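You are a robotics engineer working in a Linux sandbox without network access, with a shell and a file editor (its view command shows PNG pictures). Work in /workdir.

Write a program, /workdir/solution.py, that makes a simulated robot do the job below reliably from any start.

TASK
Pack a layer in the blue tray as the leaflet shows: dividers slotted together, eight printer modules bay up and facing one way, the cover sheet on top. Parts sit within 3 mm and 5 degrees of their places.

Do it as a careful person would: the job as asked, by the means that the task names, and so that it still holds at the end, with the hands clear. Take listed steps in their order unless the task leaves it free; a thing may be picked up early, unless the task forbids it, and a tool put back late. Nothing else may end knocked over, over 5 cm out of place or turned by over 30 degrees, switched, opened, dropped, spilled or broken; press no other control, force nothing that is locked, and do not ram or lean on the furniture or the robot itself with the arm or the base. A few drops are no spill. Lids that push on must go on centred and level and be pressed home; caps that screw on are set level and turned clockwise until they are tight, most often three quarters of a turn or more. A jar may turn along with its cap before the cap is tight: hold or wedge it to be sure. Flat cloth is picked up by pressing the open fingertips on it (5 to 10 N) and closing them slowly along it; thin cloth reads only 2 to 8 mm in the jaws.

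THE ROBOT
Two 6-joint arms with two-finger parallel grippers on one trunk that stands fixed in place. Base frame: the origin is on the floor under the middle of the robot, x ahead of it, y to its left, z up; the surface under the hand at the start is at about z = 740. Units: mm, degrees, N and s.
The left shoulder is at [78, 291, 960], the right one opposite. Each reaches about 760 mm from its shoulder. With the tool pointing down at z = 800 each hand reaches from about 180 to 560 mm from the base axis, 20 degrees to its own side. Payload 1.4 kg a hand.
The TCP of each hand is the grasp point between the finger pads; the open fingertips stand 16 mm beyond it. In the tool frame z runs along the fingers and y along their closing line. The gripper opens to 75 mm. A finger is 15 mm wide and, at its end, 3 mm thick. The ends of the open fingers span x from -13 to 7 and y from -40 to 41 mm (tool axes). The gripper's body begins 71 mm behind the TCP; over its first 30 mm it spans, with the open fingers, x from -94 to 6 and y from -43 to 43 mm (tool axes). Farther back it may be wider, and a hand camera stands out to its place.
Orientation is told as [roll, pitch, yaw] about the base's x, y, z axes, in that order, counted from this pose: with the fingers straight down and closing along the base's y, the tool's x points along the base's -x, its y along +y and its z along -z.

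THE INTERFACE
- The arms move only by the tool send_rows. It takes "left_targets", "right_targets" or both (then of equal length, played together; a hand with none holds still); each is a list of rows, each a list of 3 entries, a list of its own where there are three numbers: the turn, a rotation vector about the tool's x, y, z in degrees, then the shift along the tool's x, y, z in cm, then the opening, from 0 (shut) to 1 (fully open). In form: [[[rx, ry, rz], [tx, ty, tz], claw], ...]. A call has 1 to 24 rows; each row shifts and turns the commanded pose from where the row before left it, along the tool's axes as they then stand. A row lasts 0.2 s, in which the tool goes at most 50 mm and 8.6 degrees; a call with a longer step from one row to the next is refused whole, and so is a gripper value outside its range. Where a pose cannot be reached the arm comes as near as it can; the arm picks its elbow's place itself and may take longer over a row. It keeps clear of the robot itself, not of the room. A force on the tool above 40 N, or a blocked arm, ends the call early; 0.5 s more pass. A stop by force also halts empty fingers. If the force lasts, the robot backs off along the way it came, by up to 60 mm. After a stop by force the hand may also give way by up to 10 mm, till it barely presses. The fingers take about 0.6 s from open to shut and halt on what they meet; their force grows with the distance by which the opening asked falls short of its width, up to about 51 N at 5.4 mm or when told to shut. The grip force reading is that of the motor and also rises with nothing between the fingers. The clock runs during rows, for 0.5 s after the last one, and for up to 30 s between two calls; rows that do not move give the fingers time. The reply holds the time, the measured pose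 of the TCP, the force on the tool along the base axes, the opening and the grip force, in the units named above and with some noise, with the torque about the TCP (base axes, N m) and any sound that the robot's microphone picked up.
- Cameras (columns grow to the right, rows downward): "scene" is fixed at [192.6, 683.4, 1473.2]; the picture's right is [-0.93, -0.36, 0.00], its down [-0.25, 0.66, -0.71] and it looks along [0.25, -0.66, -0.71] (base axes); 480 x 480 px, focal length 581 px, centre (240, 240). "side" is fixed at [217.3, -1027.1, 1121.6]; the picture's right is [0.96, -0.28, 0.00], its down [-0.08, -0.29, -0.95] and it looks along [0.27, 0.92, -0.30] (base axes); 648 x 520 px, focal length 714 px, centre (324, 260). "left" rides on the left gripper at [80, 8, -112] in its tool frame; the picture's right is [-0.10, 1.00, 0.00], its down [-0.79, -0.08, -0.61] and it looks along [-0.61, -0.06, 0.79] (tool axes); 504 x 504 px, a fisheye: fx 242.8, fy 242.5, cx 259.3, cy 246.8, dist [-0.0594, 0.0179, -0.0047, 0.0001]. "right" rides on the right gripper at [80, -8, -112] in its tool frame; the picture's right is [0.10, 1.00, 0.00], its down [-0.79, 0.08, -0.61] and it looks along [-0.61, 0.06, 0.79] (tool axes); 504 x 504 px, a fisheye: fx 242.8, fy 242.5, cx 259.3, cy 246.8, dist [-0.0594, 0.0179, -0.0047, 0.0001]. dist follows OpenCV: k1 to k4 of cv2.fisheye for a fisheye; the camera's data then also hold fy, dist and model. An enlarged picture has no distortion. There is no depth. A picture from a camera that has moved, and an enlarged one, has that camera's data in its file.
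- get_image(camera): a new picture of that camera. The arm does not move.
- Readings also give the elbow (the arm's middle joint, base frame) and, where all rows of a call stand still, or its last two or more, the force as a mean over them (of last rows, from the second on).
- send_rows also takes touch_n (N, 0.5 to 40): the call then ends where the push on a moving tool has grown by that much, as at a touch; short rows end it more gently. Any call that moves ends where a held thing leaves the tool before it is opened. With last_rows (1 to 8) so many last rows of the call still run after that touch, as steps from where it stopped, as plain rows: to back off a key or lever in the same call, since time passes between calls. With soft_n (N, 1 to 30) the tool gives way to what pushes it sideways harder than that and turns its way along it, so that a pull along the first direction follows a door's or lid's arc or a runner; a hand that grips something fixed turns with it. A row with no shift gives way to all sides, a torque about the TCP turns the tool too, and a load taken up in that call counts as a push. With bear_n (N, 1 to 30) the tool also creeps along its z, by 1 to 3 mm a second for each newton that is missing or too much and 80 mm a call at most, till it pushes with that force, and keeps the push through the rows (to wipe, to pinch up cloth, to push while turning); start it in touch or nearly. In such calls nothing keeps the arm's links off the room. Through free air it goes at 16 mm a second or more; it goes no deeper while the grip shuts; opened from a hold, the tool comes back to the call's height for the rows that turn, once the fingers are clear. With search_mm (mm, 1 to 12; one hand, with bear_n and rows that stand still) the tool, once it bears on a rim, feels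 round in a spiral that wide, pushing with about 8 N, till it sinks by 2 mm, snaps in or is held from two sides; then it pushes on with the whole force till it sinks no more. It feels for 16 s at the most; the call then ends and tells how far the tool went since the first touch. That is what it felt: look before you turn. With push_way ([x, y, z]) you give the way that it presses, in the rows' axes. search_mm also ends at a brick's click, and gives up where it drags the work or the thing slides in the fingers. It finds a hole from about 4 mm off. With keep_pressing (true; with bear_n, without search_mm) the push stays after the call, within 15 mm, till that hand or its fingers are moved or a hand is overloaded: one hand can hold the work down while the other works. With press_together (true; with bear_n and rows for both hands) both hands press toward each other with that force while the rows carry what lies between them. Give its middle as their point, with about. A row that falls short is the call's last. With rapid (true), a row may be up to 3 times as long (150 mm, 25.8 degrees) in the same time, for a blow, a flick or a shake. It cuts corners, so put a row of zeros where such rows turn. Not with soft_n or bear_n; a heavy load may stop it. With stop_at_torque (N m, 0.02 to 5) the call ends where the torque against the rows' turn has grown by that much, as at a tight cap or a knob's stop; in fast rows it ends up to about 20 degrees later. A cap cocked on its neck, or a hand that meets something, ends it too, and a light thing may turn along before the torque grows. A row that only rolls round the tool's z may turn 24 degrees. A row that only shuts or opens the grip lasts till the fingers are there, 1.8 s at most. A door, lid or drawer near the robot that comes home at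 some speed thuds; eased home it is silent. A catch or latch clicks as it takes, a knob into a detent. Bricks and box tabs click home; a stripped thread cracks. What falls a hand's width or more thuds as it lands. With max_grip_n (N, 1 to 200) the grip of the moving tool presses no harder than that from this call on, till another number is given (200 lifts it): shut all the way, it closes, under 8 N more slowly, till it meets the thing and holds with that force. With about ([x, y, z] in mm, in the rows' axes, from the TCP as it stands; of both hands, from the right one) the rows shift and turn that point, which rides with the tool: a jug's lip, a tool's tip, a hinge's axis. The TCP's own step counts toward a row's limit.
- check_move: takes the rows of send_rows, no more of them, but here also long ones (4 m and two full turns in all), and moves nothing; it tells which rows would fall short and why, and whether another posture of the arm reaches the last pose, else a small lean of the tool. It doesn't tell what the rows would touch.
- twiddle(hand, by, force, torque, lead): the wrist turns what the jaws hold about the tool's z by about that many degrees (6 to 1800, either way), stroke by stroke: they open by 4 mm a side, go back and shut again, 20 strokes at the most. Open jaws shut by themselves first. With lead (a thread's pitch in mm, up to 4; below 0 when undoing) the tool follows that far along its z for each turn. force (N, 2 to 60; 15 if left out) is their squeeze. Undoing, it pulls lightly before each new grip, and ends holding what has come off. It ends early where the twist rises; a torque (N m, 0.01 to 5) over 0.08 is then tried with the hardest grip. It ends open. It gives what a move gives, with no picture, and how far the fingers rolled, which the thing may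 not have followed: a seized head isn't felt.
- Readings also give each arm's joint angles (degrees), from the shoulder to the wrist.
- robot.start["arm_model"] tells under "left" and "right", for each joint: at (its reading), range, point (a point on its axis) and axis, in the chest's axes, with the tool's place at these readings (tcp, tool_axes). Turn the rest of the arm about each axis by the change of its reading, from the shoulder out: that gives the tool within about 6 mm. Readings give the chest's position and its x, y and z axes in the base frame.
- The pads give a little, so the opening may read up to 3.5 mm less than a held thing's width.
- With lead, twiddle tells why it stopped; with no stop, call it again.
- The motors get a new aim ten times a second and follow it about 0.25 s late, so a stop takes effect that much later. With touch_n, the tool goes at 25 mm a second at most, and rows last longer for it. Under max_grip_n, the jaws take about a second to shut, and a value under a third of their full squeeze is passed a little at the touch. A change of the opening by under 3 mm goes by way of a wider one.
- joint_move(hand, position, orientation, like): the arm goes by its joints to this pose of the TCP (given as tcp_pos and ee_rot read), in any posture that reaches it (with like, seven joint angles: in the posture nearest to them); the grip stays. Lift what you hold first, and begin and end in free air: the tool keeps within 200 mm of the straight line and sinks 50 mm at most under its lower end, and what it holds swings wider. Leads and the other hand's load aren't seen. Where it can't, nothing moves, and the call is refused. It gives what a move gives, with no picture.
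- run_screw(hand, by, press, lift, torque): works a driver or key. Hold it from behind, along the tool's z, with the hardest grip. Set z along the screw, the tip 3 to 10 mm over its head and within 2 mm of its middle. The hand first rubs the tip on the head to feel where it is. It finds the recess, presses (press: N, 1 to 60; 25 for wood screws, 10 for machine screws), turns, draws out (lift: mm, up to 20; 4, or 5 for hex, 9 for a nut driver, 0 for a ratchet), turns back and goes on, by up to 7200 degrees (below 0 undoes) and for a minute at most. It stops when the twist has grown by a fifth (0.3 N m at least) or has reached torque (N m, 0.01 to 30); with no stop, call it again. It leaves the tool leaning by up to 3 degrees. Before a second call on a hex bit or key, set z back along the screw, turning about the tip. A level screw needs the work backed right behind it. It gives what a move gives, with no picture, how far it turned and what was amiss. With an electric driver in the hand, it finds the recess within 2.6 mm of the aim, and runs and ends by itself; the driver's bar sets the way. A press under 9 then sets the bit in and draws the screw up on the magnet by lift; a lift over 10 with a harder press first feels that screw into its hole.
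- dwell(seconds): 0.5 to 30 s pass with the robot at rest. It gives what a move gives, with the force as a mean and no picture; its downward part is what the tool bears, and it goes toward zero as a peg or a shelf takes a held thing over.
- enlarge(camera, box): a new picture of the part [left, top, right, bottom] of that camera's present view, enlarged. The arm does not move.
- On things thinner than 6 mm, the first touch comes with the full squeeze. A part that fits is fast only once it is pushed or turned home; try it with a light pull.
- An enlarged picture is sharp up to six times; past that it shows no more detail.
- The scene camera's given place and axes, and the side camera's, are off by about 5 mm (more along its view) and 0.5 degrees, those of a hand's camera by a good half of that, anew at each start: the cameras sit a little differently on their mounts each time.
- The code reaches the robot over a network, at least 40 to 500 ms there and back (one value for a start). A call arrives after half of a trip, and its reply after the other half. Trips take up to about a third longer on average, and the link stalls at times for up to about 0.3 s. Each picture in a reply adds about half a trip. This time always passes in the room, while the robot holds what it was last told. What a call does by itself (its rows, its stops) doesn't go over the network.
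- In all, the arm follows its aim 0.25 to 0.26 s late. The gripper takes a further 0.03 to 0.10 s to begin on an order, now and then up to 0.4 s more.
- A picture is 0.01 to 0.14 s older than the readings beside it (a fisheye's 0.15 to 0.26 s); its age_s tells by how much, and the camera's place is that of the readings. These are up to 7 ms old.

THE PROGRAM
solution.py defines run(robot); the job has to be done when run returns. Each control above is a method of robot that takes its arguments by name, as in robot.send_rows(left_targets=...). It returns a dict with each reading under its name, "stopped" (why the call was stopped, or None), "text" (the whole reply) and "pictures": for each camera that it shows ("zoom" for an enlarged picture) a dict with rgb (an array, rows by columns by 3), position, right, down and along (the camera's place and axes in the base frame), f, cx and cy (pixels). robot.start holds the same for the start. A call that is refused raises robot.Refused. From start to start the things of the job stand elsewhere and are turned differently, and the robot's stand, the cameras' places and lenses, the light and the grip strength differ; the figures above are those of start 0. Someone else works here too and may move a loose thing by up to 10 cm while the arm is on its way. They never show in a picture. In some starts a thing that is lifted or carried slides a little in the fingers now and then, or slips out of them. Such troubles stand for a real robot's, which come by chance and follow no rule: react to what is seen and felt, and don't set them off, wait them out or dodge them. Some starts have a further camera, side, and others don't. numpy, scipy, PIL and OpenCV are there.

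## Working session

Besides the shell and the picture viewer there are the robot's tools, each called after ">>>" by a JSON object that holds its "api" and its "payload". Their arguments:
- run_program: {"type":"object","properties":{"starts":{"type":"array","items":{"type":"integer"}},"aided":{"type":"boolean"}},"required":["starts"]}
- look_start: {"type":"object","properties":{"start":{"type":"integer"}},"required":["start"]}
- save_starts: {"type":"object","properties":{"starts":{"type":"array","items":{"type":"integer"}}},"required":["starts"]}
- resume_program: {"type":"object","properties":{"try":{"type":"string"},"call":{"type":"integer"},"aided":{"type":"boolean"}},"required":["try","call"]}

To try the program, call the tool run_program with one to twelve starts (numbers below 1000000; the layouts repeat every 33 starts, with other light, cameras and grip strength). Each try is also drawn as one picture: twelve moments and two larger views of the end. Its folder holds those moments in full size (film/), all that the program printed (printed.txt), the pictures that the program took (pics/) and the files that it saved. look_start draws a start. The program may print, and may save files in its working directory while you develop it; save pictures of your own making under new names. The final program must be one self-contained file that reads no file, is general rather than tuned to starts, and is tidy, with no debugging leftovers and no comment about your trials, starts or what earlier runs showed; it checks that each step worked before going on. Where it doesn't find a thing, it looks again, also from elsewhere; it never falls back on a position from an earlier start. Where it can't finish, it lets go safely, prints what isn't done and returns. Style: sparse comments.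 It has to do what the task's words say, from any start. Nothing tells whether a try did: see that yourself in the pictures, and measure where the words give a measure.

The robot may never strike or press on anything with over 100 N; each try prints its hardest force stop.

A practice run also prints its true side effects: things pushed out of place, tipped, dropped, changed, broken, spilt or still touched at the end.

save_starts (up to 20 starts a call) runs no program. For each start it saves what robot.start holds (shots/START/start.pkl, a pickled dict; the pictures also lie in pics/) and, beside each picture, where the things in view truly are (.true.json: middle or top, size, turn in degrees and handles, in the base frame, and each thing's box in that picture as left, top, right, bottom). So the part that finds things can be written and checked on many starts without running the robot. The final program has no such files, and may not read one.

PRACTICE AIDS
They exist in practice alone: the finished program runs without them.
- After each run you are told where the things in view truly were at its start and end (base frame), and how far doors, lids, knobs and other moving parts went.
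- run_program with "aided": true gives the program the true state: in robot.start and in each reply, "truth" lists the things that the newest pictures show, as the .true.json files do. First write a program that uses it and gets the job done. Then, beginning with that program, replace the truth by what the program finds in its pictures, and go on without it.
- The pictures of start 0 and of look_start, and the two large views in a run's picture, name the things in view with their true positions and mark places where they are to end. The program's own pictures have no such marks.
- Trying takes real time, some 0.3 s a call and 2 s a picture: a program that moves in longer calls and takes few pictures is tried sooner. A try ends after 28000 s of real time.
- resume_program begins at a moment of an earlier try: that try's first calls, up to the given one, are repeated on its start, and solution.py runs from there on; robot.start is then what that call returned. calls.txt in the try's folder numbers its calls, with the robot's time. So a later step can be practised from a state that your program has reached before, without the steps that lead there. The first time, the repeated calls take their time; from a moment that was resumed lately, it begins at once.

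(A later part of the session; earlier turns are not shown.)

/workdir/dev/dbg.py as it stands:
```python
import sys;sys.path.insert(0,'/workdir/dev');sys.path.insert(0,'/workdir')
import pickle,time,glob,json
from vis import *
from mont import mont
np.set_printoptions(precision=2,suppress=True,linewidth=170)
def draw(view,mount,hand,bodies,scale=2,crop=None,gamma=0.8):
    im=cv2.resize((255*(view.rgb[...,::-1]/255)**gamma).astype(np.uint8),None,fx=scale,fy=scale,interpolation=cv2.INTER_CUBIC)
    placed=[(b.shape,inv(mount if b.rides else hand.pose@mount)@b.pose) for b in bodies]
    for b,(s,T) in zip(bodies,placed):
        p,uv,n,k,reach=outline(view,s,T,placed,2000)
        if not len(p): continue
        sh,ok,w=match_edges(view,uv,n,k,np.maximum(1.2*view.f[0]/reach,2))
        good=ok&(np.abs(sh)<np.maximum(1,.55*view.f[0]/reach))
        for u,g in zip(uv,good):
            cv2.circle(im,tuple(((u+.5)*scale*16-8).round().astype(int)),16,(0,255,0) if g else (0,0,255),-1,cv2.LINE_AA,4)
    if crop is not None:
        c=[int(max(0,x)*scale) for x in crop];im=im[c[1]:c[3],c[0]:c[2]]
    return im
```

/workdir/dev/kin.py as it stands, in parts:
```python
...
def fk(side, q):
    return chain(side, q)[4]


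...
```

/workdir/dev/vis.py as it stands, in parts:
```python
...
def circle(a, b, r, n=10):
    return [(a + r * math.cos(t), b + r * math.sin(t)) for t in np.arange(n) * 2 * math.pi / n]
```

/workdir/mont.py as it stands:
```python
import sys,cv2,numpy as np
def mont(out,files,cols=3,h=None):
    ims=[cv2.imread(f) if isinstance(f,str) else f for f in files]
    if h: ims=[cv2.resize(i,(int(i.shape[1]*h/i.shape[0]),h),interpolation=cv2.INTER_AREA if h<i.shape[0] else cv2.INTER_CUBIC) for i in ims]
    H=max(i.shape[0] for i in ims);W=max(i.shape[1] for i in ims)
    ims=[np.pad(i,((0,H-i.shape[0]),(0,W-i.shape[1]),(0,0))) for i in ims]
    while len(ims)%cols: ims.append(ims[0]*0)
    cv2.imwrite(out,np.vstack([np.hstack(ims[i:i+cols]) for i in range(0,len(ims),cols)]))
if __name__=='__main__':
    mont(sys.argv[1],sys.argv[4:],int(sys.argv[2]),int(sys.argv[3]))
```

>>> {"api": "run_program", "payload": {"starts": [0,1,5]}}

```text
start 0: the program crashed; ended at 91 s after 73 calls; force stops 0; side effects: none; picture: runs/008_start0/film.png
truly, at the start (base frame, mm): blue layer tray middle [477.0, -142.0, 751.0], turned 96.0 degrees; long divider middle [355.0, -94.0, 756.0], turned -85.0 degrees; short divider middle [325.0, -96.0, 756.0], turned -85.0 degrees; short divider middle [296.0, -99.0, 756.0], turned -85.0 degrees; short divider middle [266.0, -101.0, 756.0], turned -85.0 degrees; finished printer module middle [241.0, 207.0, 760.0], turned 35.0 degrees; finished printer module middle [273.0, 86.0, 760.0], turned 97.0 degrees; finished printer module middle [348.0, 255.0, 759.0], turned 116.0 degrees; finished printer module middle [451.0, 100.0, 759.0], turned -11.0 degrees; finished printer module middle [455.0, 236.0, 759.0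], turned -94.0 degrees; finished printer module middle [488.0, 339.0, 756.0], turned 4.0 degrees; finished printer module middle [607.0, 341.0, 756.0], turned 75.0 degrees; finished printer module middle [733.0, 141.0, 756.0], turned 114.0 degrees; cover sheet middle [374.0, -471.0, 776.0], turned 7.0 degrees; divider rack middle [310.0, -97.0, 746.0], turned -85.0 degrees; feed card middle [410.0, 185.0, 741.0], turned -90.0 degrees
truly, at the end (base frame, mm): blue layer tray middle [477.0, -142.0, 751.0], turned 96.0 degrees; long divider middle [355.0, -94.0, 756.0], turned -85.0 degrees; short divider middle [325.0, -96.0, 756.0], turned -85.0 degrees; short divider middle [296.0, -99.0, 756.0], turned -85.0 degrees; short divider middle [266.0, -101.0, 756.0], turned -85.0 degrees; finished printer module middle [241.0, 207.0, 760.0], turned 35.0 degrees; finished printer module middle [273.0, 86.0, 760.0], turned 97.0 degrees; finished printer module middle [348.0, 255.0, 759.0], turned 116.0 degrees; finished printer module middle [451.0, 100.0, 759.0], turned -11.0 degrees; finished printer module middle [455.0, 236.0, 759.0], turned -94.0 degrees; finished printer module middle [488.0, 339.0, 756.0], turned 4.0 degrees; finished printer module middle [607.0, 341.0, 756.0], turned 75.0 degrees; finished printer module middle [733.0, 141.0, 756.0], turned 114.0 degrees; cover sheet middle [374.0, -471.0, 776.0], turned 7.0 degrees; divider rack middle [310.0, -97.0, 746.0], turned -85.0 degrees; layer leaflet middle [731.0, -168.0, 873.0], turned -91.0 degrees
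sync 1.2 [ 0.06  0.9  -0.44 -0.23 -0.13  0.31]
Traceback (most recent call last):
  File "solution.py", line 184, in run
    t=home+rng.uniform(-.4,.4,6);do([t+D*s for s in(2.6,-2.4,2.2,-2,1.8,-1.6,1.4,-1.2,0)],mode,t)
                                 ~~^^^^^^^^^^^^^^^^^^^^^^^^^^^^^^^^^^^^^^^^^^^^^^^^^^^^^^^^^^^^^^
  File "solution.py", line 177, in do
    q0=R.q();R.send([fk('right',p) for p in path]);rec.append((mode,par,q0,R.q(),np.array(path),R.last['right_force'],R.last['right_wrist_torque']))
             ~~~~~~^^^^^^^^^^^^^^^^^^^^^^^^^^^^^^^
  File "solution.py", line 141, in send
    s.last=s.r.send_rows(**{s.side+'_targets':rows[i:i+24]},**k)
           ~~~~~~~~~~~~~^^^^^^^^^^^^^^^^^^^^^^^^^^^^^^^^^^^^^^^^
Refused: row 2 steps farther than a row can; nothing moved

start 1: the program crashed; ended at 89 s after 73 calls; force stops 0; side effects: none; picture: runs/008_start1/film.png
truly, at the start (base frame, mm): blue layer tray middle [484.0, -74.0, 751.0], turned -97.0 degrees; long divider middle [353.0, -131.0, 756.0], turned -90.0 degrees; short divider middle [323.0, -132.0, 756.0], turned -90.0 degrees; short divider middle [293.0, -132.0, 756.0], turned -90.0 degrees; short divider middle [263.0, -132.0, 756.0], turned -90.0 degrees; finished printer module middle [322.0, 250.0, 758.0], turned -2.0 degrees; finished printer module middle [275.0, 97.0, 756.0], turned 30.0 degrees; finished printer module middle [306.0, 364.0, 758.0], turned 107.0 degrees; finished printer module middle [441.0, 228.0, 759.0], turned -88.0 degrees; finished printer module middle [413.0, 338.0, 759.0], turned -96.0 degrees; finished printer module middle [529.0, 229.0, 759.0], turned -90.0 degrees; finished printer module middle [633.0, 356.0, 760.0], turned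 -103.0 degrees; finished printer module middle [712.0, 169.0, 756.0], turned 173.0 degrees; cover sheet middle [394.0, -411.0, 776.0], turned -8.0 degrees; power lead middle [304.0, 600.0, 743.0]; divider rack middle [308.0, -132.0, 746.0], turned -90.0 degrees
truly, at the end (base frame, mm): blue layer tray middle [484.0, -74.0, 751.0], turned -97.0 degrees; long divider middle [353.0, -131.0, 756.0], turned -90.0 degrees; short divider middle [323.0, -132.0, 756.0], turned -90.0 degrees; short divider middle [293.0, -132.0, 756.0], turned -90.0 degrees; short divider middle [263.0, -132.0, 756.0], turned -90.0 degrees; finished printer module middle [322.0, 250.0, 758.0], turned -2.0 degrees; finished printer module middle [275.0, 97.0, 756.0], turned 30.0 degrees; finished printer module middle [306.0, 364.0, 758.0], turned 107.0 degrees; finished printer module middle [441.0, 228.0, 759.0], turned -88.0 degrees; finished printer module middle [413.0, 338.0, 759.0], turned -96.0 degrees; finished printer module middle [529.0, 229.0, 759.0], turned -90.0 degrees; finished printer module middle [633.0, 356.0, 760.0], turned -103.0 degrees; finished printer module middle [712.0, 169.0, 756.0], turned 173.0 degrees; cover sheet middle [394.0, -411.0, 776.0], turned -8.0 degrees; divider rack middle [308.0, -132.0, 746.0], turned -90.0 degrees; power lead middle [304.0, 600.0, 743.0]
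sync 1.2 [ 0.22  0.71  0.4  -0.03 -0.22  0.48]
Traceback (most recent call last):
  File "solution.py", line 184, in run
    t=home+rng.uniform(-.4,.4,6);do([t+D*s for s in(2.6,-2.4,2.2,-2,1.8,-1.6,1.4,-1.2,0)],mode,t)
                                 ~~^^^^^^^^^^^^^^^^^^^^^^^^^^^^^^^^^^^^^^^^^^^^^^^^^^^^^^^^^^^^^^
  File "solution.py", line 177, in do
    q0=R.q();R.send([fk('right',p) for p in path]);rec.append((mode,par,q0,R.q(),np.array(path),R.last['right_force'],R.last['right_wrist_torque']))
             ~~~~~~^^^^^^^^^^^^^^^^^^^^^^^^^^^^^^^
  File "solution.py", line 141, in send
    s.last=s.r.send_rows(**{s.side+'_targets':rows[i:i+24]},**k)
           ~~~~~~~~~~~~~^^^^^^^^^^^^^^^^^^^^^^^^^^^^^^^^^^^^^^^^
Refused: row 2 steps farther than a row can; nothing moved

start 5: the program crashed; ended at 78 s after 73 calls; force stops 0; side effects: none; picture: runs/008_start5/film.png
truly, at the start (base frame, mm): blue layer tray middle [531.0, -193.0, 751.0], turned 92.0 degrees; long divider middle [402.0, -166.0, 756.0], turned -82.0 degrees; short divider middle [373.0, -170.0, 756.0], turned -82.0 degrees; short divider middle [343.0, -175.0, 756.0], turned -82.0 degrees; short divider middle [313.0, -179.0, 756.0], turned -82.0 degrees; finished printer module middle [351.0, 267.0, 759.0], turned -89.0 degrees; finished printer module middle [538.0, 52.0, 756.0], turned 105.0 degrees; finished printer module middle [429.0, 316.0, 760.0], turned 78.0 degrees; finished printer module middle [362.0, 165.0, 759.0], turned 24.0 degrees; finished printer module middle [527.0, 282.0, 759.0], turned -89.0 degrees; finished printer module middle [535.0, 180.0, 759.0], turned -86.0 degrees; finished printer module middle [632.0, 342.0, 758.0], turned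 -19.0 degrees; finished printer module middle [649.0, 189.0, 758.0], turned 14.0 degrees; cover sheet middle [447.0, -440.0, 776.0], turned -6.0 degrees; divider rack middle [358.0, -172.0, 746.0], turned -82.0 degrees; feed card middle [486.0, 227.0, 741.0], turned -85.0 degrees
truly, at the end (base frame, mm): blue layer tray middle [531.0, -193.0, 751.0], turned 92.0 degrees; long divider middle [402.0, -166.0, 756.0], turned -82.0 degrees; short divider middle [373.0, -170.0, 756.0], turned -82.0 degrees; short divider middle [343.0, -175.0, 756.0], turned -82.0 degrees; short divider middle [313.0, -179.0, 756.0], turned -82.0 degrees; finished printer module middle [351.0, 267.0, 759.0], turned -89.0 degrees; finished printer module middle [538.0, 52.0, 756.0], turned 105.0 degrees; finished printer module middle [429.0, 316.0, 760.0], turned 78.0 degrees; finished printer module middle [362.0, 165.0, 759.0], turned 24.0 degrees; finished printer module middle [527.0, 282.0, 759.0], turned -89.0 degrees; finished printer module middle [535.0, 180.0, 759.0], turned -86.0 degrees; finished printer module middle [632.0, 342.0, 758.0], turned -19.0 degrees; finished printer module middle [649.0, 189.0, 758.0], turned 14.0 degrees; cover sheet middle [447.0, -440.0, 776.0], turned -6.0 degrees; divider rack middle [358.0, -172.0, 746.0], turned -82.0 degrees; feed card middle [486.0, 227.0, 741.0], turned -85.0 degrees
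sync 1.1 [ 0.02  0.98 -1.16  0.19 -0.2   0.28]
Traceback (most recent call last):
  File "solution.py", line 184, in run
    t=home+rng.uniform(-.4,.4,6);do([t+D*s for s in(2.6,-2.4,2.2,-2,1.8,-1.6,1.4,-1.2,0)],mode,t)
                                 ~~^^^^^^^^^^^^^^^^^^^^^^^^^^^^^^^^^^^^^^^^^^^^^^^^^^^^^^^^^^^^^^
  File "solution.py", line 177, in do
    q0=R.q();R.send([fk('right',p) for p in path]);rec.append((mode,par,q0,R.q(),np.array(path),R.last['right_force'],R.last['right_wrist_torque']))
             ~~~~~~^^^^^^^^^^^^^^^^^^^^^^^^^^^^^^^
  File "solution.py", line 141, in send
    s.last=s.r.send_rows(**{s.side+'_targets':rows[i:i+24]},**k)
           ~~~~~~~~~~~~~^^^^^^^^^^^^^^^^^^^^^^^^^^^^^^^^^^^^^^^^
Refused: row 2 steps farther than a row can; nothing moved
```

```bash
cd /workdir; cat > dev/t.py <<'E'
from dbg import *
D=np.array([.25,.85,.5,.6,.5,.5])
im=np.full((6*200,6*260,3),255,np.uint8)
for si,s in enumerate((0,1,5)):
    rec=pickle.load(open(f'runs/008_start{s}/rec.pkl','rb'))
    for mi,mode in enumerate(('p1','p2')):
        for r in rec:
            if r[0]!=mode: continue
            for j in range(6):
                x=int((si*2+mi)*260+130+r[1][j]/D[j]*42);y=int(j*200+100-np.clip((r[3]-r[2])[j],-1,1)*95)
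                cv2.circle(im,(x,y),2,(0,0,0),-1)
    for mode in('dither','dither2','ramp'):
        E=np.array([r[3]-r[1] for r in rec if r[0]==mode]);C=np.array([fk('right',r[3])[:3,3]-fk('right',r[1])[:3,3] for r in rec if r[0]==mode])
        sg=np.sign([r[1]-r[2] for r in rec if r[0]==mode])
        print(s,mode,'mean',E.mean(0),'std',E.std(0),'cart',C.std(0))
        if mode=='ramp': print('   +',np.array([E[sg[:,j]>0,j].mean() for j in range(6)]),np.array([E[sg[:,j]>0,j].std() for j in range(6)]),'-',np.array([E[sg[:,j]<0,j].mean() for j in range(6)]),np.array([E[sg[:,j]<0,j].std() for j in range(6)]))
for j in range(6):
    cv2.line(im,(0,j*200+100),(1560,j*200+100),(200,200,200));cv2.line(im,(0,j*200),(1560,j*200),(0,0,255));cv2.line(im,(j*260,0),(j*260,1200),(0,0,255))
cv2.imwrite('m.png',im)
E
python3 dev/t.py
```

```text
Traceback (most recent call last):
  File "/workdir/dev/t.py", line 5, in <module>
    rec=pickle.load(open(f'runs/008_start{s}/rec.pkl','rb'))
                    ~~~~^^^^^^^^^^^^^^^^^^^^^^^^^^^^^^^^^^^
FileNotFoundError: [Errno 2] No such file or directory: 'runs/008_start0/rec.pkl'
```

View /workdir/m.png

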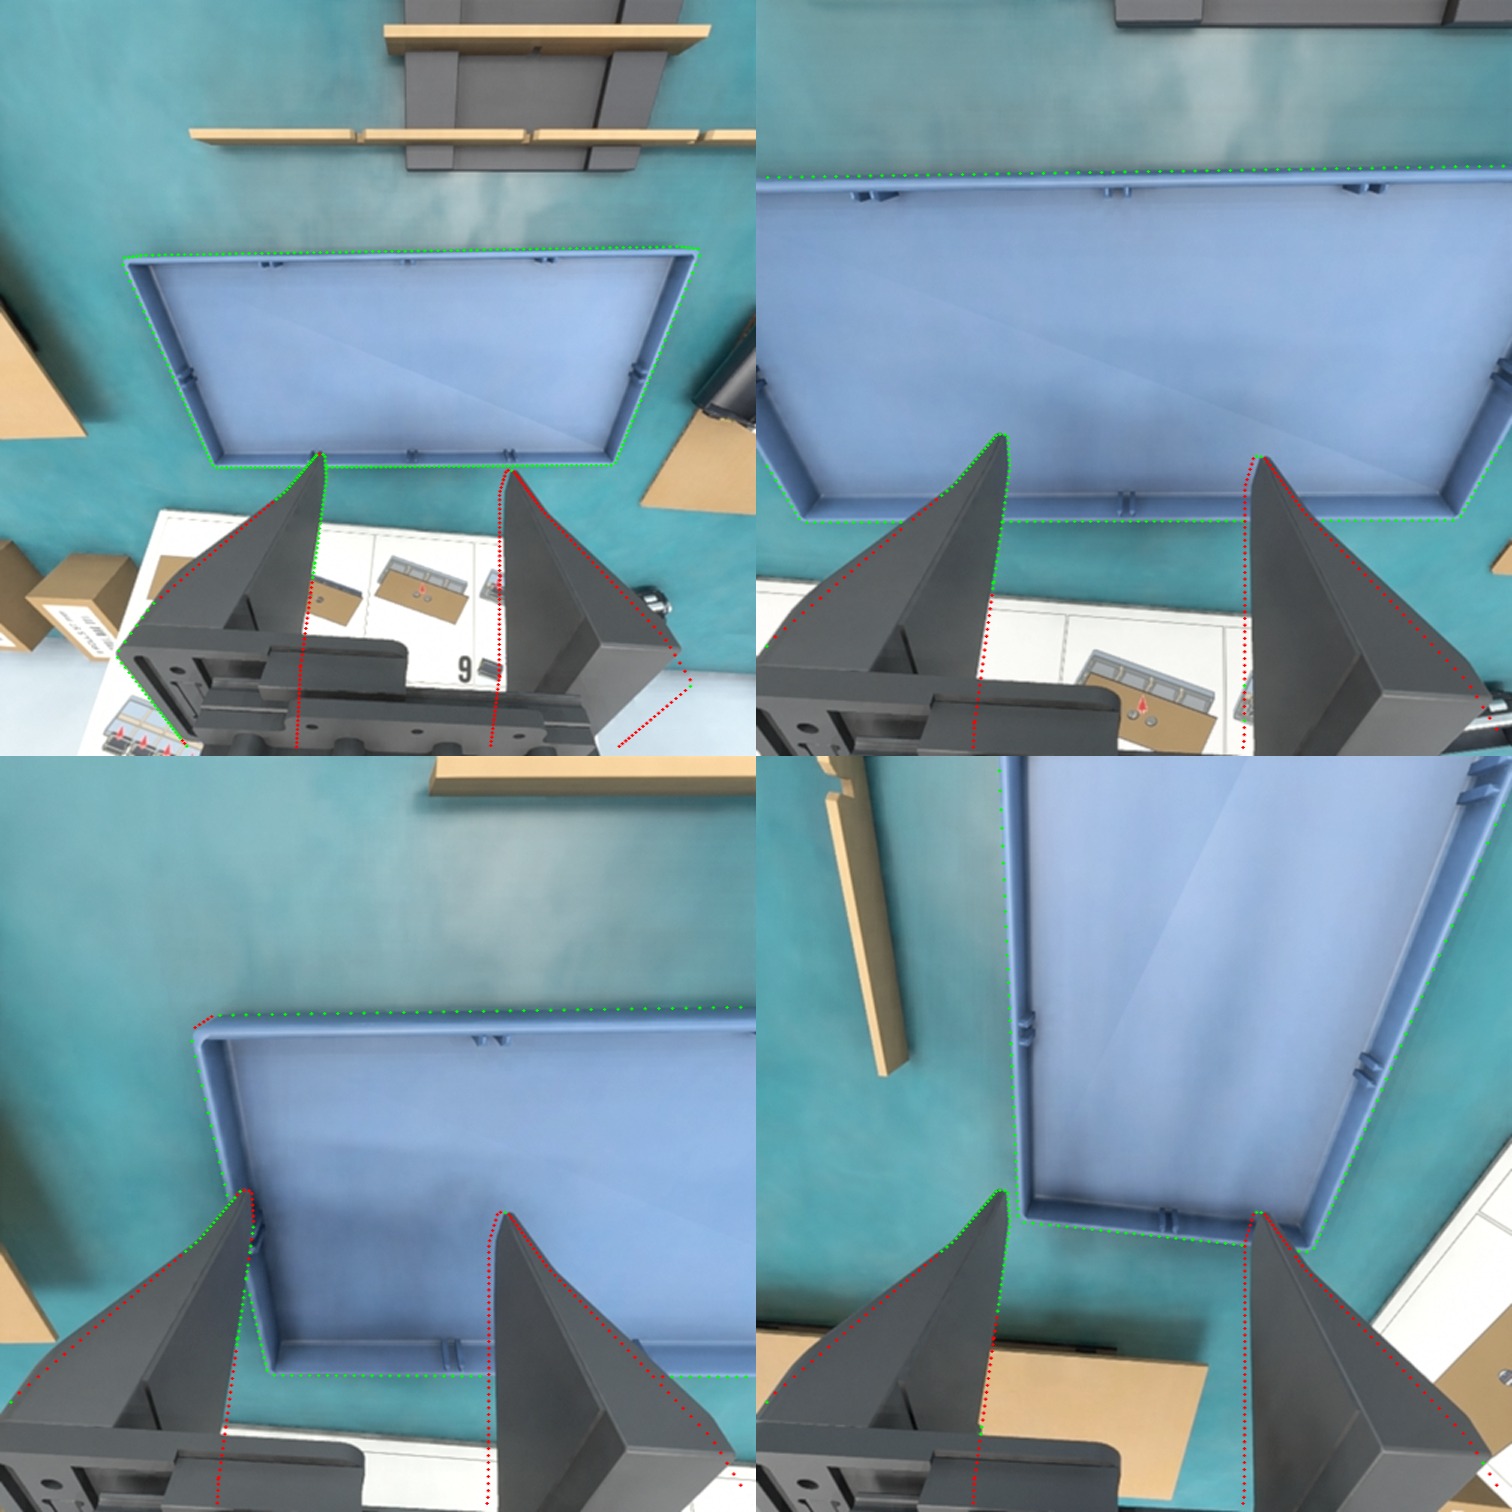

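```bash
cd /workdir; ls; ls dev; wc -l dev/*.py; cat dev/kin.py
```

```text
dev
layouts.png
m.png
m2.png
m3.png
mont.py
pics
runs
shots
solution.py
start0
truth.txt
truthtab.py
ba_mod.py
base0.py
base1.py
dbg.py
k0.py
kin.py
kinerr.pkl
kinerr.py
kinfit.py
modposes.pkl
shapes.py
t.py
vis.py
   62 dev/ba_mod.py
   32 dev/base0.py
   39 dev/base1.py
   18 dev/dbg.py
   19 dev/k0.py
  129 dev/kin.py
   23 dev/kinerr.py
   34 dev/kinfit.py
   23 dev/shapes.py
   19 dev/t.py
  260 dev/vis.py
  658 total
import math
import numpy as np
import cv2
from scipy.spatial.transform import Rotation

DOWN = np.diag([-1.0, 1.0, -1.0])


def rx(a):
    c, s = math.cos(math.radians(a)), math.sin(math.radians(a))
    return np.array([[1, 0, 0], [0, c, -s], [0, s, c]])


def ry(a):
    c, s = math.cos(math.radians(a)), math.sin(math.radians(a))
    return np.array([[c, 0, s], [0, 1, 0], [-s, 0, c]])


def rz(a):
    c, s = math.cos(math.radians(a)), math.sin(math.radians(a))
    return np.array([[c, -s, 0], [s, c, 0], [0, 0, 1]])


def frame(p=(0, 0, 0), R=None):
    T = np.eye(4)
    T[:3, 3] = p
    if R is not None:
        T[:3, :3] = R
    return T


def inv(T):
    return frame(-T[:3, :3].T @ T[:3, 3], T[:3, :3].T)


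def apply(T, pts):
    return np.asarray(pts, float) @ T[:3, :3].T + T[:3, 3]


def rotvec(R):
    return np.degrees(Rotation.from_matrix(R).as_rotvec())


def turn(v):
    return cv2.Rodrigues(np.radians(np.asarray(v, float)))[0]


def wrap(a):
    return (a + 180.0) % 360.0 - 180.0


def yaw_of(T):
    return math.degrees(math.atan2(T[1, 0], T[0, 0]))


def rpy_frame(p, rpy):
    return frame(p, rz(rpy[2]) @ ry(rpy[1]) @ rx(rpy[0]) @ DOWN)


UPPER, FORE, FORE_ANGLE, WRIST = 264.0, math.hypot(245, 60), math.degrees(math.atan2(60, 245)), 74.0
TCP_FROM_WRIST = np.array([44.0, 0.0, 166.3])
Q_LOW = np.array([-148.0, -88, 14, -88, -88, -118])
Q_HIGH = np.array([148.0, 118, 175, 88, 88, 118])


def root(side):
    return np.array([60.0, 300.0 if side == "left" else -300.0, 960.0])


def chain(side, q):
    """Shoulder, elbow, wrist joint, wrist centre and tool frame for joint angles q."""
    R1 = rz(q[0])
    shoulder = root(side) + R1 @ [20.0, 0, 0]
    elbow = shoulder + R1 @ ry(q[1]) @ [0, 0, UPPER]
    joint4 = elbow + R1 @ ry(q[1] + q[2] - 90) @ [245.0, 0, 60.0]
    R4 = R1 @ ry(q[1] + q[2] + q[3] - 180)
    wrist = joint4 + R4 @ [0, 0, -WRIST]
    R = R4 @ rx(q[4]) @ rz(q[5]) @ DOWN
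    return shoulder, elbow, joint4, wrist, frame(wrist + R @ TCP_FROM_WRIST, R)


def fk(side, q):
    return chain(side, q)[4]


def ik(side, T):
    """Joint angles for a tool frame, or None beyond the arm's length; limits are not applied."""
    w = T[:3, 3] - T[:3, :3] @ TCP_FROM_WRIST - root(side)
    q1 = math.degrees(math.atan2(w[1], w[0]))
    M = rz(-q1) @ T[:3, :3] @ DOWN
    pitch = math.atan2(M[0, 2], M[2, 2])
    q5 = -math.degrees(math.asin(max(-1.0, min(1.0, M[1, 2]))))
    q6 = math.degrees(math.atan2(M[1, 0], M[1, 1]))
    r = math.hypot(w[0], w[1]) - 20.0 + WRIST * math.sin(pitch)
    h = w[2] + WRIST * math.cos(pitch)
    c = (r * r + h * h - UPPER ** 2 - FORE ** 2) / (2 * UPPER * FORE)
    if abs(c) > 1:
        return None
    bend = math.acos(c)
    q2 = math.degrees(math.atan2(r, h) - math.atan2(FORE * math.sin(bend), UPPER + FORE * c))
    q3 = math.degrees(bend) + FORE_ANGLE
    return np.array([q1, q2, q3, wrap(math.degrees(pitch) + 180 - q2 - q3), q5, q6])


def margin(q):
    return -1.0 if q is None else float(min((q - Q_LOW).min(), (Q_HIGH - q).min()))


def jacobian(side, q):
    """Tool shift (mm) and turn (degrees), base axes, per degree of each joint."""
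    shoulder, elbow, joint4, wrist, T = chain(side, q)
    R1 = rz(q[0])
    R4 = R1 @ ry(q[1] + q[2] + q[3] - 180)
    axes = np.array([[0, 0, 1.0], R1[:, 1], R1[:, 1], R1[:, 1], R4[:, 0], -T[:3, 2]])
    points = np.array([root(side), shoulder, elbow, joint4, wrist, wrist])
    return np.vstack([np.radians(np.cross(axes, T[:3, 3] - points)).T, axes.T])


def read_joints(side, reply):
    """Joint angles, refined with the finer TCP reading."""
    a = reply[side + "_joint angles"]
    s = -1.0 if side == "left" else 1.0
    q = np.array([s * a[0], a[1], a[3], a[4], -s * (a[5] - 90), -s * a[6]])
    T = fk(side, q)
    M = rpy_frame(reply[side + "_tcp_pos"], reply[side + "_ee_rot"])
    w = np.array([0.4] * 3 + [1.0] * 3)
    A = np.vstack([jacobian(side, q) * w[:, None], np.eye(6)])
    b = np.r_[np.r_[M[:3, 3] - T[:3, 3], rotvec(M[:3, :3] @ T[:3, :3].T)] * w, np.zeros(6)]
    return q + np.linalg.lstsq(A, b, rcond=None)[0]
```

```bash
cd /workdir; cat dev/base1.py; cat dev/vis.py; cat dev/shapes.py; cat dev/dbg.py
```

```text
import pickle, time
class A:
    def __init__(s,robot,side):
        s.r=robot;s.side=side;s.last=robot.start;s.cmd=fk(side,s.q());s.grip=1;s.log=[];s.moves=[]
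    def q(s): return read_joints(s.side,s.last)
    def send(s,frames,**k):
        rows=[];T=s.cmd
        for F in frames:
            D=inv(T)@F;rows.append([rotvec(D[:3,:3]).tolist(),(D[:3,3]/10).tolist(),s.grip]);T=F
        s.cmd=T
        for i in range(0,len(rows),24):
            s.last=s.r.send_rows(**{s.side+'_targets':rows[i:i+24]},**k)
            if s.last['stopped']: print('STOP',s.last['stopped']);break
        s.moves.append(dict(qc=ik(s.side,s.cmd),q=s.q(),f=s.last[s.side+'_force'],t=s.last['clock'],tag=getattr(s,'tag',''),path=[ik(s.side,F) for F in frames]))
    def goq(s,q,n=None,hold=1,**k):
        q0=ik(s.side,s.cmd)
        if n is None:
            n=1
            while True:
                F=[fk(s.side,q0+(q-q0)*i/n) for i in range(n+1)]
                if all(np.linalg.norm(a[:3,3]-b[:3,3])<40 and np.linalg.norm(rotvec(a[:3,:3].T@b[:3,:3]))<8 for a,b in zip(F,F[1:])): break
                n+=1
        F=[fk(s.side,q0+(q-q0)*i/n) for i in range(1,n+1)]
        s.send(F+F[-1:]*hold,**k)
    def go(s,T,**k):
        q=ik(s.side,T)
        if margin(q)<2: print('unreachable',T[:3,3],q);return False
        s.goq(q,**k);return True
    def sync(s,p,rpy):
        s.last=s.r.joint_move(hand=s.side,position=list(p),orientation=list(rpy));s.cmd=rpy_frame(p,rpy)
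        print('sync',s.last['clock'],ik(s.side,s.cmd)-s.q())
    def pic(s,box=None,tag='',cam=None):
        cam=cam or s.side
        r=s.r.enlarge(camera=cam,box=[int(b) for b in box]) if box is not None else s.r.get_image(camera=cam)
        p=r['pictures']['zoom' if box is not None else cam]
        s.log.append(dict(pic=p,box=box,tag=tag,cam=cam,read={k:v for k,v in s.last.items() if k!='pictures'},cmd=s.cmd.copy(),truth=r.get('truth'),move=len(s.moves)-1))
        return p
    def save(s): pickle.dump((s.log,s.moves),open(s.side+'_log.pkl','wb'))
def thing(robot,name): return [t for t in robot.start['truth'] if name in t['name']]
from kin import *  # dev
from scipy.spatial import ConvexHull

NONE, BLUE, DARK, TAN, WHITE, MIXED = range(6)


class View:
    """A picture with its lens model."""

    def __init__(self, pic):
        self.rgb = np.asarray(pic["rgb"], np.float32)
        self.f = np.array([pic["f"], pic.get("fy", pic["f"])], float)
        self.c = np.array([pic["cx"], pic["cy"]], float) - 0.5
        self.k = np.asarray(pic["dist"], float) if "dist" in pic else None
        self.given = frame(pic["position"], np.c_[pic["right"], pic["down"], pic["along"]])
        self.size = np.array(self.rgb.shape[1::-1])
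        self.soft = cv2.GaussianBlur(self.rgb, (0, 0), 0.7)
        r, g, b = self.soft[::4, ::4].reshape(-1, 3).T
        mat = (g > 1.45 * r) & (g > 50) & (b < 1.35 * g)
        self.mat_blue = float(np.median(b[mat] / g[mat])) if mat.sum() > 150 else 1.1

    def _bend(self, t):
        return t * (1 + t ** 2 * (self.k[0] + t ** 2 * (self.k[1] + t ** 2 * (self.k[2] + t ** 2 * self.k[3]))))

    def project(self, X):
        if self.k is None:
            return self.c + self.f * X[..., :2] / np.maximum(X[..., 2:], 1e-3)
        r = np.maximum(np.hypot(X[..., 0], X[..., 1]), 1e-9)
        t = np.minimum(np.arctan2(r, X[..., 2]), 1.6)
        return self.c + self.f * X[..., :2] * (self._bend(t) / r)[..., None]

    def rays(self, uv):
        p = (np.asarray(uv, float) - self.c) / self.f
        r = np.maximum(np.hypot(p[..., 0], p[..., 1]), 1e-9)
        t = np.arctan(r)
        if self.k is not None:
            t = r.copy()
            for _ in range(6):
                t = np.minimum(t + r - self._bend(t), 1.6)
        return np.concatenate([p * (np.sin(t) / r)[..., None], np.cos(t)[..., None]], -1)

    def inside(self, uv, pad=2.0):
        ok = np.all((uv > pad) & (uv < self.size - 1 - pad), -1)
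        if self.k is not None:
            ok &= np.hypot(uv[..., 0] - self.c[0], uv[..., 1] - self.c[1]) < 250 - pad
        return ok

    def sample(self, uv, image=None):
        image = self.soft if image is None else image
        m = uv.astype(np.float32)
        return cv2.remap(image, m[..., 0], m[..., 1], cv2.INTER_LINEAR, borderMode=cv2.BORDER_REPLICATE)


class Shape:
    """A union of convex parts, with points along their edges."""

    def __init__(self, parts, spacing):
        hulls, points = [], []
        for vertices, material in parts:
            hull = ConvexHull(vertices)
            hulls.append(np.unique(hull.equations.round(5) + 0.0, axis=0))
            for i, (tri, near) in enumerate(zip(hull.simplices, hull.neighbors)):
                for k in range(3):
                    n1, n2 = hull.equations[i, :3], hull.equations[near[k], :3]
                    a, b = hull.points[np.delete(tri, k)]
                    length = np.linalg.norm(b - a)
                    if near[k] < i or n1 @ n2 > 0.99999 or length < 0.45 * spacing:
                        continue
                    count = max(1, round(length / spacing))
                    for s in (np.arange(count) + 0.5) / count:
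                        points.append(np.r_[a + s * (b - a), (b - a) / length, n1, n2, material])
        self.planes = np.tile([0, 0, 0, -1.0], (len(hulls), max(map(len, hulls)), 1))
        for i, h in enumerate(hulls):
            self.planes[i, :len(h)] = h
        self.materials = np.array([m for _, m in parts])
        self.vertices = np.vstack([v for v, _ in parts])
        self.middles = np.array([(v.min(0) + v.max(0)) / 2 for v, _ in parts])
        self.radii = np.array([np.linalg.norm(v - m, axis=1).max() for (v, _), m in zip(parts, self.middles)])
        e = np.array(points)
        e = e[self.distance(e[:, :3]) > -0.05]
        self.point, self.tangent, self.n1, self.n2, self.material = e[:, :3], e[:, 3:6], e[:, 6:9], e[:, 9:12], e[:, 12]

    def distance(self, X):
        """A lower bound of the distance to the shape; negative inside."""
        return (np.einsum("pfk,nk->npf", self.planes[..., :3], X) + self.planes[..., 3]).max(2).min(1)

    def cast(self, origin, dirs):
        """Range and material of the first hit along each unit ray."""
        depth, material = np.full(len(dirs), np.inf), np.zeros(len(dirs), int)
        to = self.middles - origin
        ray, part = np.nonzero((to ** 2).sum(1) - (dirs @ to.T) ** 2 < self.radii ** 2)
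        if len(ray):
            slope = np.einsum("nfk,nk->nf", self.planes[part, :, :3], dirs[ray]) + 1e-12
            t = -(self.planes[..., :3] @ origin + self.planes[..., 3])[part] / slope
            enter = np.where(slope < 0, t, 0).max(1)
            hit = np.nonzero(enter < np.where(slope > 0, t, np.inf).min(1))[0]
            hit = hit[np.argsort(-enter[hit])]
            depth[ray[hit]], material[ray[hit]] = enter[hit], self.materials[part[hit]]
        return depth, material


class Body:
    """A shape at a pose in the base frame, or in the tool frame where it rides with the hand."""

    def __init__(self, shape, pose, sigma=None, rides=False):
        self.shape, self.pose, self.rides = shape, pose.copy(), rides
        self.sigma = None if sigma is None else np.array(sigma, float)
        self.seen = self.matched = 0
        self.spread = np.full(6, np.inf)

    @property
    def score(self):
        return self.matched / max(self.seen, 15)


def cast_all(placed, dirs):
    depth, material = np.full(len(dirs), np.inf), np.zeros(len(dirs), int)
    for shape, T in placed:
        d, m = shape.cast(-T[:3, :3].T @ T[:3, 3], dirs @ T[:3, :3])
        nearer = d < depth
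        depth[nearer], material[nearer] = d[nearer], m[nearer]
    return depth, material


def outline(view, shape, T, placed, limit=450):
    """Edge points of a shape, at T from the camera, that show between two materials."""
    eye = -T[:3, :3].T @ T[:3, 3]
    look = shape.point - eye
    f1, f2 = (look * shape.n1).sum(1) < 0, (look * shape.n2).sum(1) < 0
    X = apply(T, shape.point)
    uv = view.project(X)
    i = np.nonzero(((f1 ^ f2) | (f1 & (shape.material == WHITE))) & view.inside(uv, 5) & (X[:, 2] > 5))[0]
    X, uv = X[i], uv[i]
    along = view.project(X + 0.1 * shape.tangent[i] @ T[:3, :3].T) - uv
    speed = np.linalg.norm(along, axis=1) + 1e-9
    normal = along[:, ::-1] * [1, -1] / speed[:, None]
    reach = np.linalg.norm(X, axis=1)
    steps = np.array([-2.2, -0.5, 0.0, 0.5, 2.2])
    depth, material = cast_all(placed, view.rays(uv[:, None] + steps[:, None] * normal[:, None]).reshape(-1, 3))
    depth, material = depth.reshape(-1, 5), material.reshape(-1, 5)
    a, b = material[:, 1], material[:, 3]
    ok = (a != b) & (a == material[:, 0]) & (b == material[:, 4]) & (np.maximum(a, b) != MIXED)
    ok &= (depth[:, 2] > reach - 1.0) & (speed > 0.02 * view.f[0] / reach)
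    ok &= (a == shape.material[i]) | (b == shape.material[i])
    keep = np.nonzero(ok)[0]
    if len(keep) > limit:
        keep = keep[np.linspace(0, len(keep) - 1, limit).astype(int)]
    normal = normal * np.where(b > a, 1, -1)[:, None]
    return shape.point[i[keep]], uv[keep], normal[keep], np.maximum(a, b)[keep], reach[keep]


def edge_strength(view, uv, normal, kind, offsets):
    """Rise toward each edge's leading material, at the given offsets along its normal."""
    side = normal[:, ::-1] * [1, -1]
    at = uv[:, None] + offsets[None, :, None] * normal[:, None]
    rgb = sum(view.sample(at + s * side[:, None]) for s in (-1.5, 0, 1.5)) / 3
    r, g, b = rgb[..., 0], rgb[..., 1], rgb[..., 2]
    k = kind[:, None]
    level = np.select([k == WHITE, k == TAN, k == DARK], [rgb.min(2), r - b, -rgb.max(2)], 2.5 * (b - view.mat_blue * g))
    return np.gradient(level, offsets, axis=1) * view.inside(at, 1)


def match_edges(view, uv, normal, kind, radius):
    """Offset of the best picture edge within each radius, and whether there is one."""
    step = 0.5 if radius.max() < 8 else 1.0
    half = int(min(radius.max(), 60) / step) + 2
    offsets = np.arange(-half, half + 1) * step
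    rise = edge_strength(view, uv, normal, kind, offsets)
    left, mid, right = rise[:, :-2], rise[:, 1:-1], rise[:, 2:]
    far = np.abs(offsets[1:-1]) / radius[:, None]
    merit = np.where((mid >= left) & (mid > right) & (mid > 3) & (far <= 1), np.minimum(mid, 30) * (1 - 0.6 * far), 0)
    n, j = np.arange(len(uv)), merit.argmax(1)
    curve = np.minimum(left[n, j] - 2 * mid[n, j] + right[n, j], -1e-6)
    shift = offsets[1:-1][j] + step * np.clip(0.5 * (left[n, j] - right[n, j]) / curve, -1, 1)
    return shift, merit[n, j] > 0, np.clip(mid[n, j] / 12, 0, 1)


def twist(v):
    return frame(v[:3], turn(v[3:]))


def untwist(T):
    return np.r_[T[:3, 3], rotvec(T[:3, :3])]


def pixel_jacobian(view, T, points, normal, carrier=None):
    """Change along the normal per twist of the body, or per twist of the camera's carrier."""
    X = apply(T, points)
    uv = view.project(X)
    grad = np.stack([((view.project(X + 0.01 * e) - uv) * normal).sum(1) * 100 for e in np.eye(3)], 1)
    if carrier is None:
        g = grad @ T[:3, :3]
        return uv, np.c_[g, np.radians(np.cross(points, g))]
    g = -grad @ carrier[:3, :3].T
    return uv, np.c_[g, np.radians(np.cross(apply(carrier, X), g))]


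def fit(views, mount, hand, bodies, radii=(8, 5, 3, 1.8, 1.2), trace=None):
    """Refines the poses of the hand and of all bodies that have a sigma, by their edges; radii in mm."""
    free = [b for b in [hand] + bodies if b.sigma is not None and b.sigma.any()]
    slot = {id(b): slice(6 * i, 6 * i + 6) for i, b in enumerate(free)}
    start = [b.pose.copy() for b in free]
    prior = np.concatenate([1 / np.maximum(b.sigma, 1e-4) ** 2 for b in free] + [[]])
    H = np.diag(prior)

    def from_camera(b):
        return inv(mount if b.rides else hand.pose @ mount) @ b.pose

    for radius in radii:
        placed = [(b.shape, from_camera(b)) for b in bodies]
        found = []
        for b, (_, T) in zip(bodies, placed):
            b.seen = b.matched = 0
            for view in views if b.sigma is not None else []:
                points, uv, normal, kind, reach = outline(view, b.shape, T, placed)
                if len(points):
                    span = np.maximum(radius * view.f[0] / reach, 2.0)
                    shift, ok, weight = match_edges(view, uv, normal, kind, span)
                    b.seen += len(points)
                    found.append((b, view, points[ok], (uv + shift[:, None] * normal)[ok], normal[ok], weight[ok],
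                                  span[ok], reach[ok]))
        for step in range(3):
            H = np.diag(prior)
            g = -prior * np.concatenate([untwist(inv(s) @ b.pose) for s, b in zip(start, free)] + [[]])
            for b, view, points, goal, normal, weight, span, reach in found:
                J = np.zeros((len(points), len(prior)))
                uv, own = pixel_jacobian(view, from_camera(b), points, normal)
                if id(b) in slot:
                    J[:, slot[id(b)]] = own
                if id(hand) in slot and not b.rides:
                    J[:, slot[id(hand)]] = pixel_jacobian(view, from_camera(b), points, normal, mount)[1]
                e = ((goal - uv) * normal).sum(1)
                noise = np.maximum(0.45, span / (3 + 2 * step))
                w = weight / (noise ** 2 + e ** 2) / 6
                H += (J.T * w) @ J
                g += J.T @ (w * e)
                if step == 2:
                    b.matched += int((np.abs(e) < np.maximum(1.0, 0.55 * view.f[0] / reach)).sum())
                    if trace is not None and radius == radii[-1]:  # dev
                        trace.append((b, view, points, uv, goal, normal, e, reach))  # dev
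            if free:
                delta = np.linalg.solve(H, g)
                for b in free:
                    b.pose = b.pose @ twist(delta[slot[id(b)]])
    if free:
        spread = np.sqrt(np.diag(np.linalg.inv(H)))
        for b in free:
            b.spread = spread[slot[id(b)]]


def box(x, y, z):
    return np.array([(a, b, c) for a in x for b in y for c in z], float)


def prism(axis, span, polygon):
    return np.array([np.insert(np.array(p, float), axis, s) for p in polygon for s in span])


def circle(a, b, r, n=10):
    return [(a + r * math.cos(t), b + r * math.sin(t)) for t in np.arange(n) * 2 * math.pi / n]
from vis import *  # dev

TABLE = 740.0


def tray_shape(L=165.5, W=71.5, H=22.0, wall=3.0, r=1.2, floor=2.0, rb=1.0):
    c = 0.293 * r
    def section(o):
        s, o = np.sign(o), abs(o)
        return [(s * a, z) for a, z in [(o - rb, 0), (o - .293 * rb, .293 * rb), (o, rb), (o, H - r), (o - c, H - c), (o - r, H), (o - wall + r, H),
                                        (o - wall + c, H - c), (o - wall, H - r), (o - wall, 0)]]
    parts = [(box((-L + 1, L - 1), (-W + 1, W - 1), (0.5, floor)), BLUE)]
    for s in (-1, 1):
        parts.append((prism(0, (-L + 1, L - 1), section(s * W)), BLUE))
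        parts.append((prism(1, (-W + 1, W - 1), section(s * L)), BLUE))
    return Shape(parts, 4.0)


def finger_shape(sign, tip=16.0, xf=6.3, t0=3.0, t1=7.0, t2=22.5, g1=0.9, g2=2.3):
    def ring(z, back, inner, outer):
        return box((back, xf), (sign * inner, sign * (inner + outer)), (z,))
    rings = [ring(tip, -5.5, 0, t0), ring(tip - 27, -30, g1, t1), ring(tip - 56, -57, g2*.8, 16.3), ring(tip - 76, -94, g2, t2), ring(tip - 88, -94, g2, t2)]
    return Shape([(np.vstack(rings[i:i + 2]), DARK) for i in range(4)], 2.0)
import sys;sys.path.insert(0,'/workdir/dev');sys.path.insert(0,'/workdir')
import pickle,time,glob,json
from vis import *
from mont import mont
np.set_printoptions(precision=2,suppress=True,linewidth=170)
def draw(view,mount,hand,bodies,scale=2,crop=None,gamma=0.8):
    im=cv2.resize((255*(view.rgb[...,::-1]/255)**gamma).astype(np.uint8),None,fx=scale,fy=scale,interpolation=cv2.INTER_CUBIC)
    placed=[(b.shape,inv(mount if b.rides else hand.pose@mount)@b.pose) for b in bodies]
    for b,(s,T) in zip(bodies,placed):
        p,uv,n,k,reach=outline(view,s,T,placed,2000)
        if not len(p): continue
        sh,ok,w=match_edges(view,uv,n,k,np.maximum(1.2*view.f[0]/reach,2))
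        good=ok&(np.abs(sh)<np.maximum(1,.55*view.f[0]/reach))
        for u,g in zip(uv,good):
            cv2.circle(im,tuple(((u+.5)*scale*16-8).round().astype(int)),16,(0,255,0) if g else (0,0,255),-1,cv2.LINE_AA,4)
    if crop is not None:
        c=[int(max(0,x)*scale) for x in crop];im=im[c[1]:c[3],c[0]:c[2]]
    return im
```

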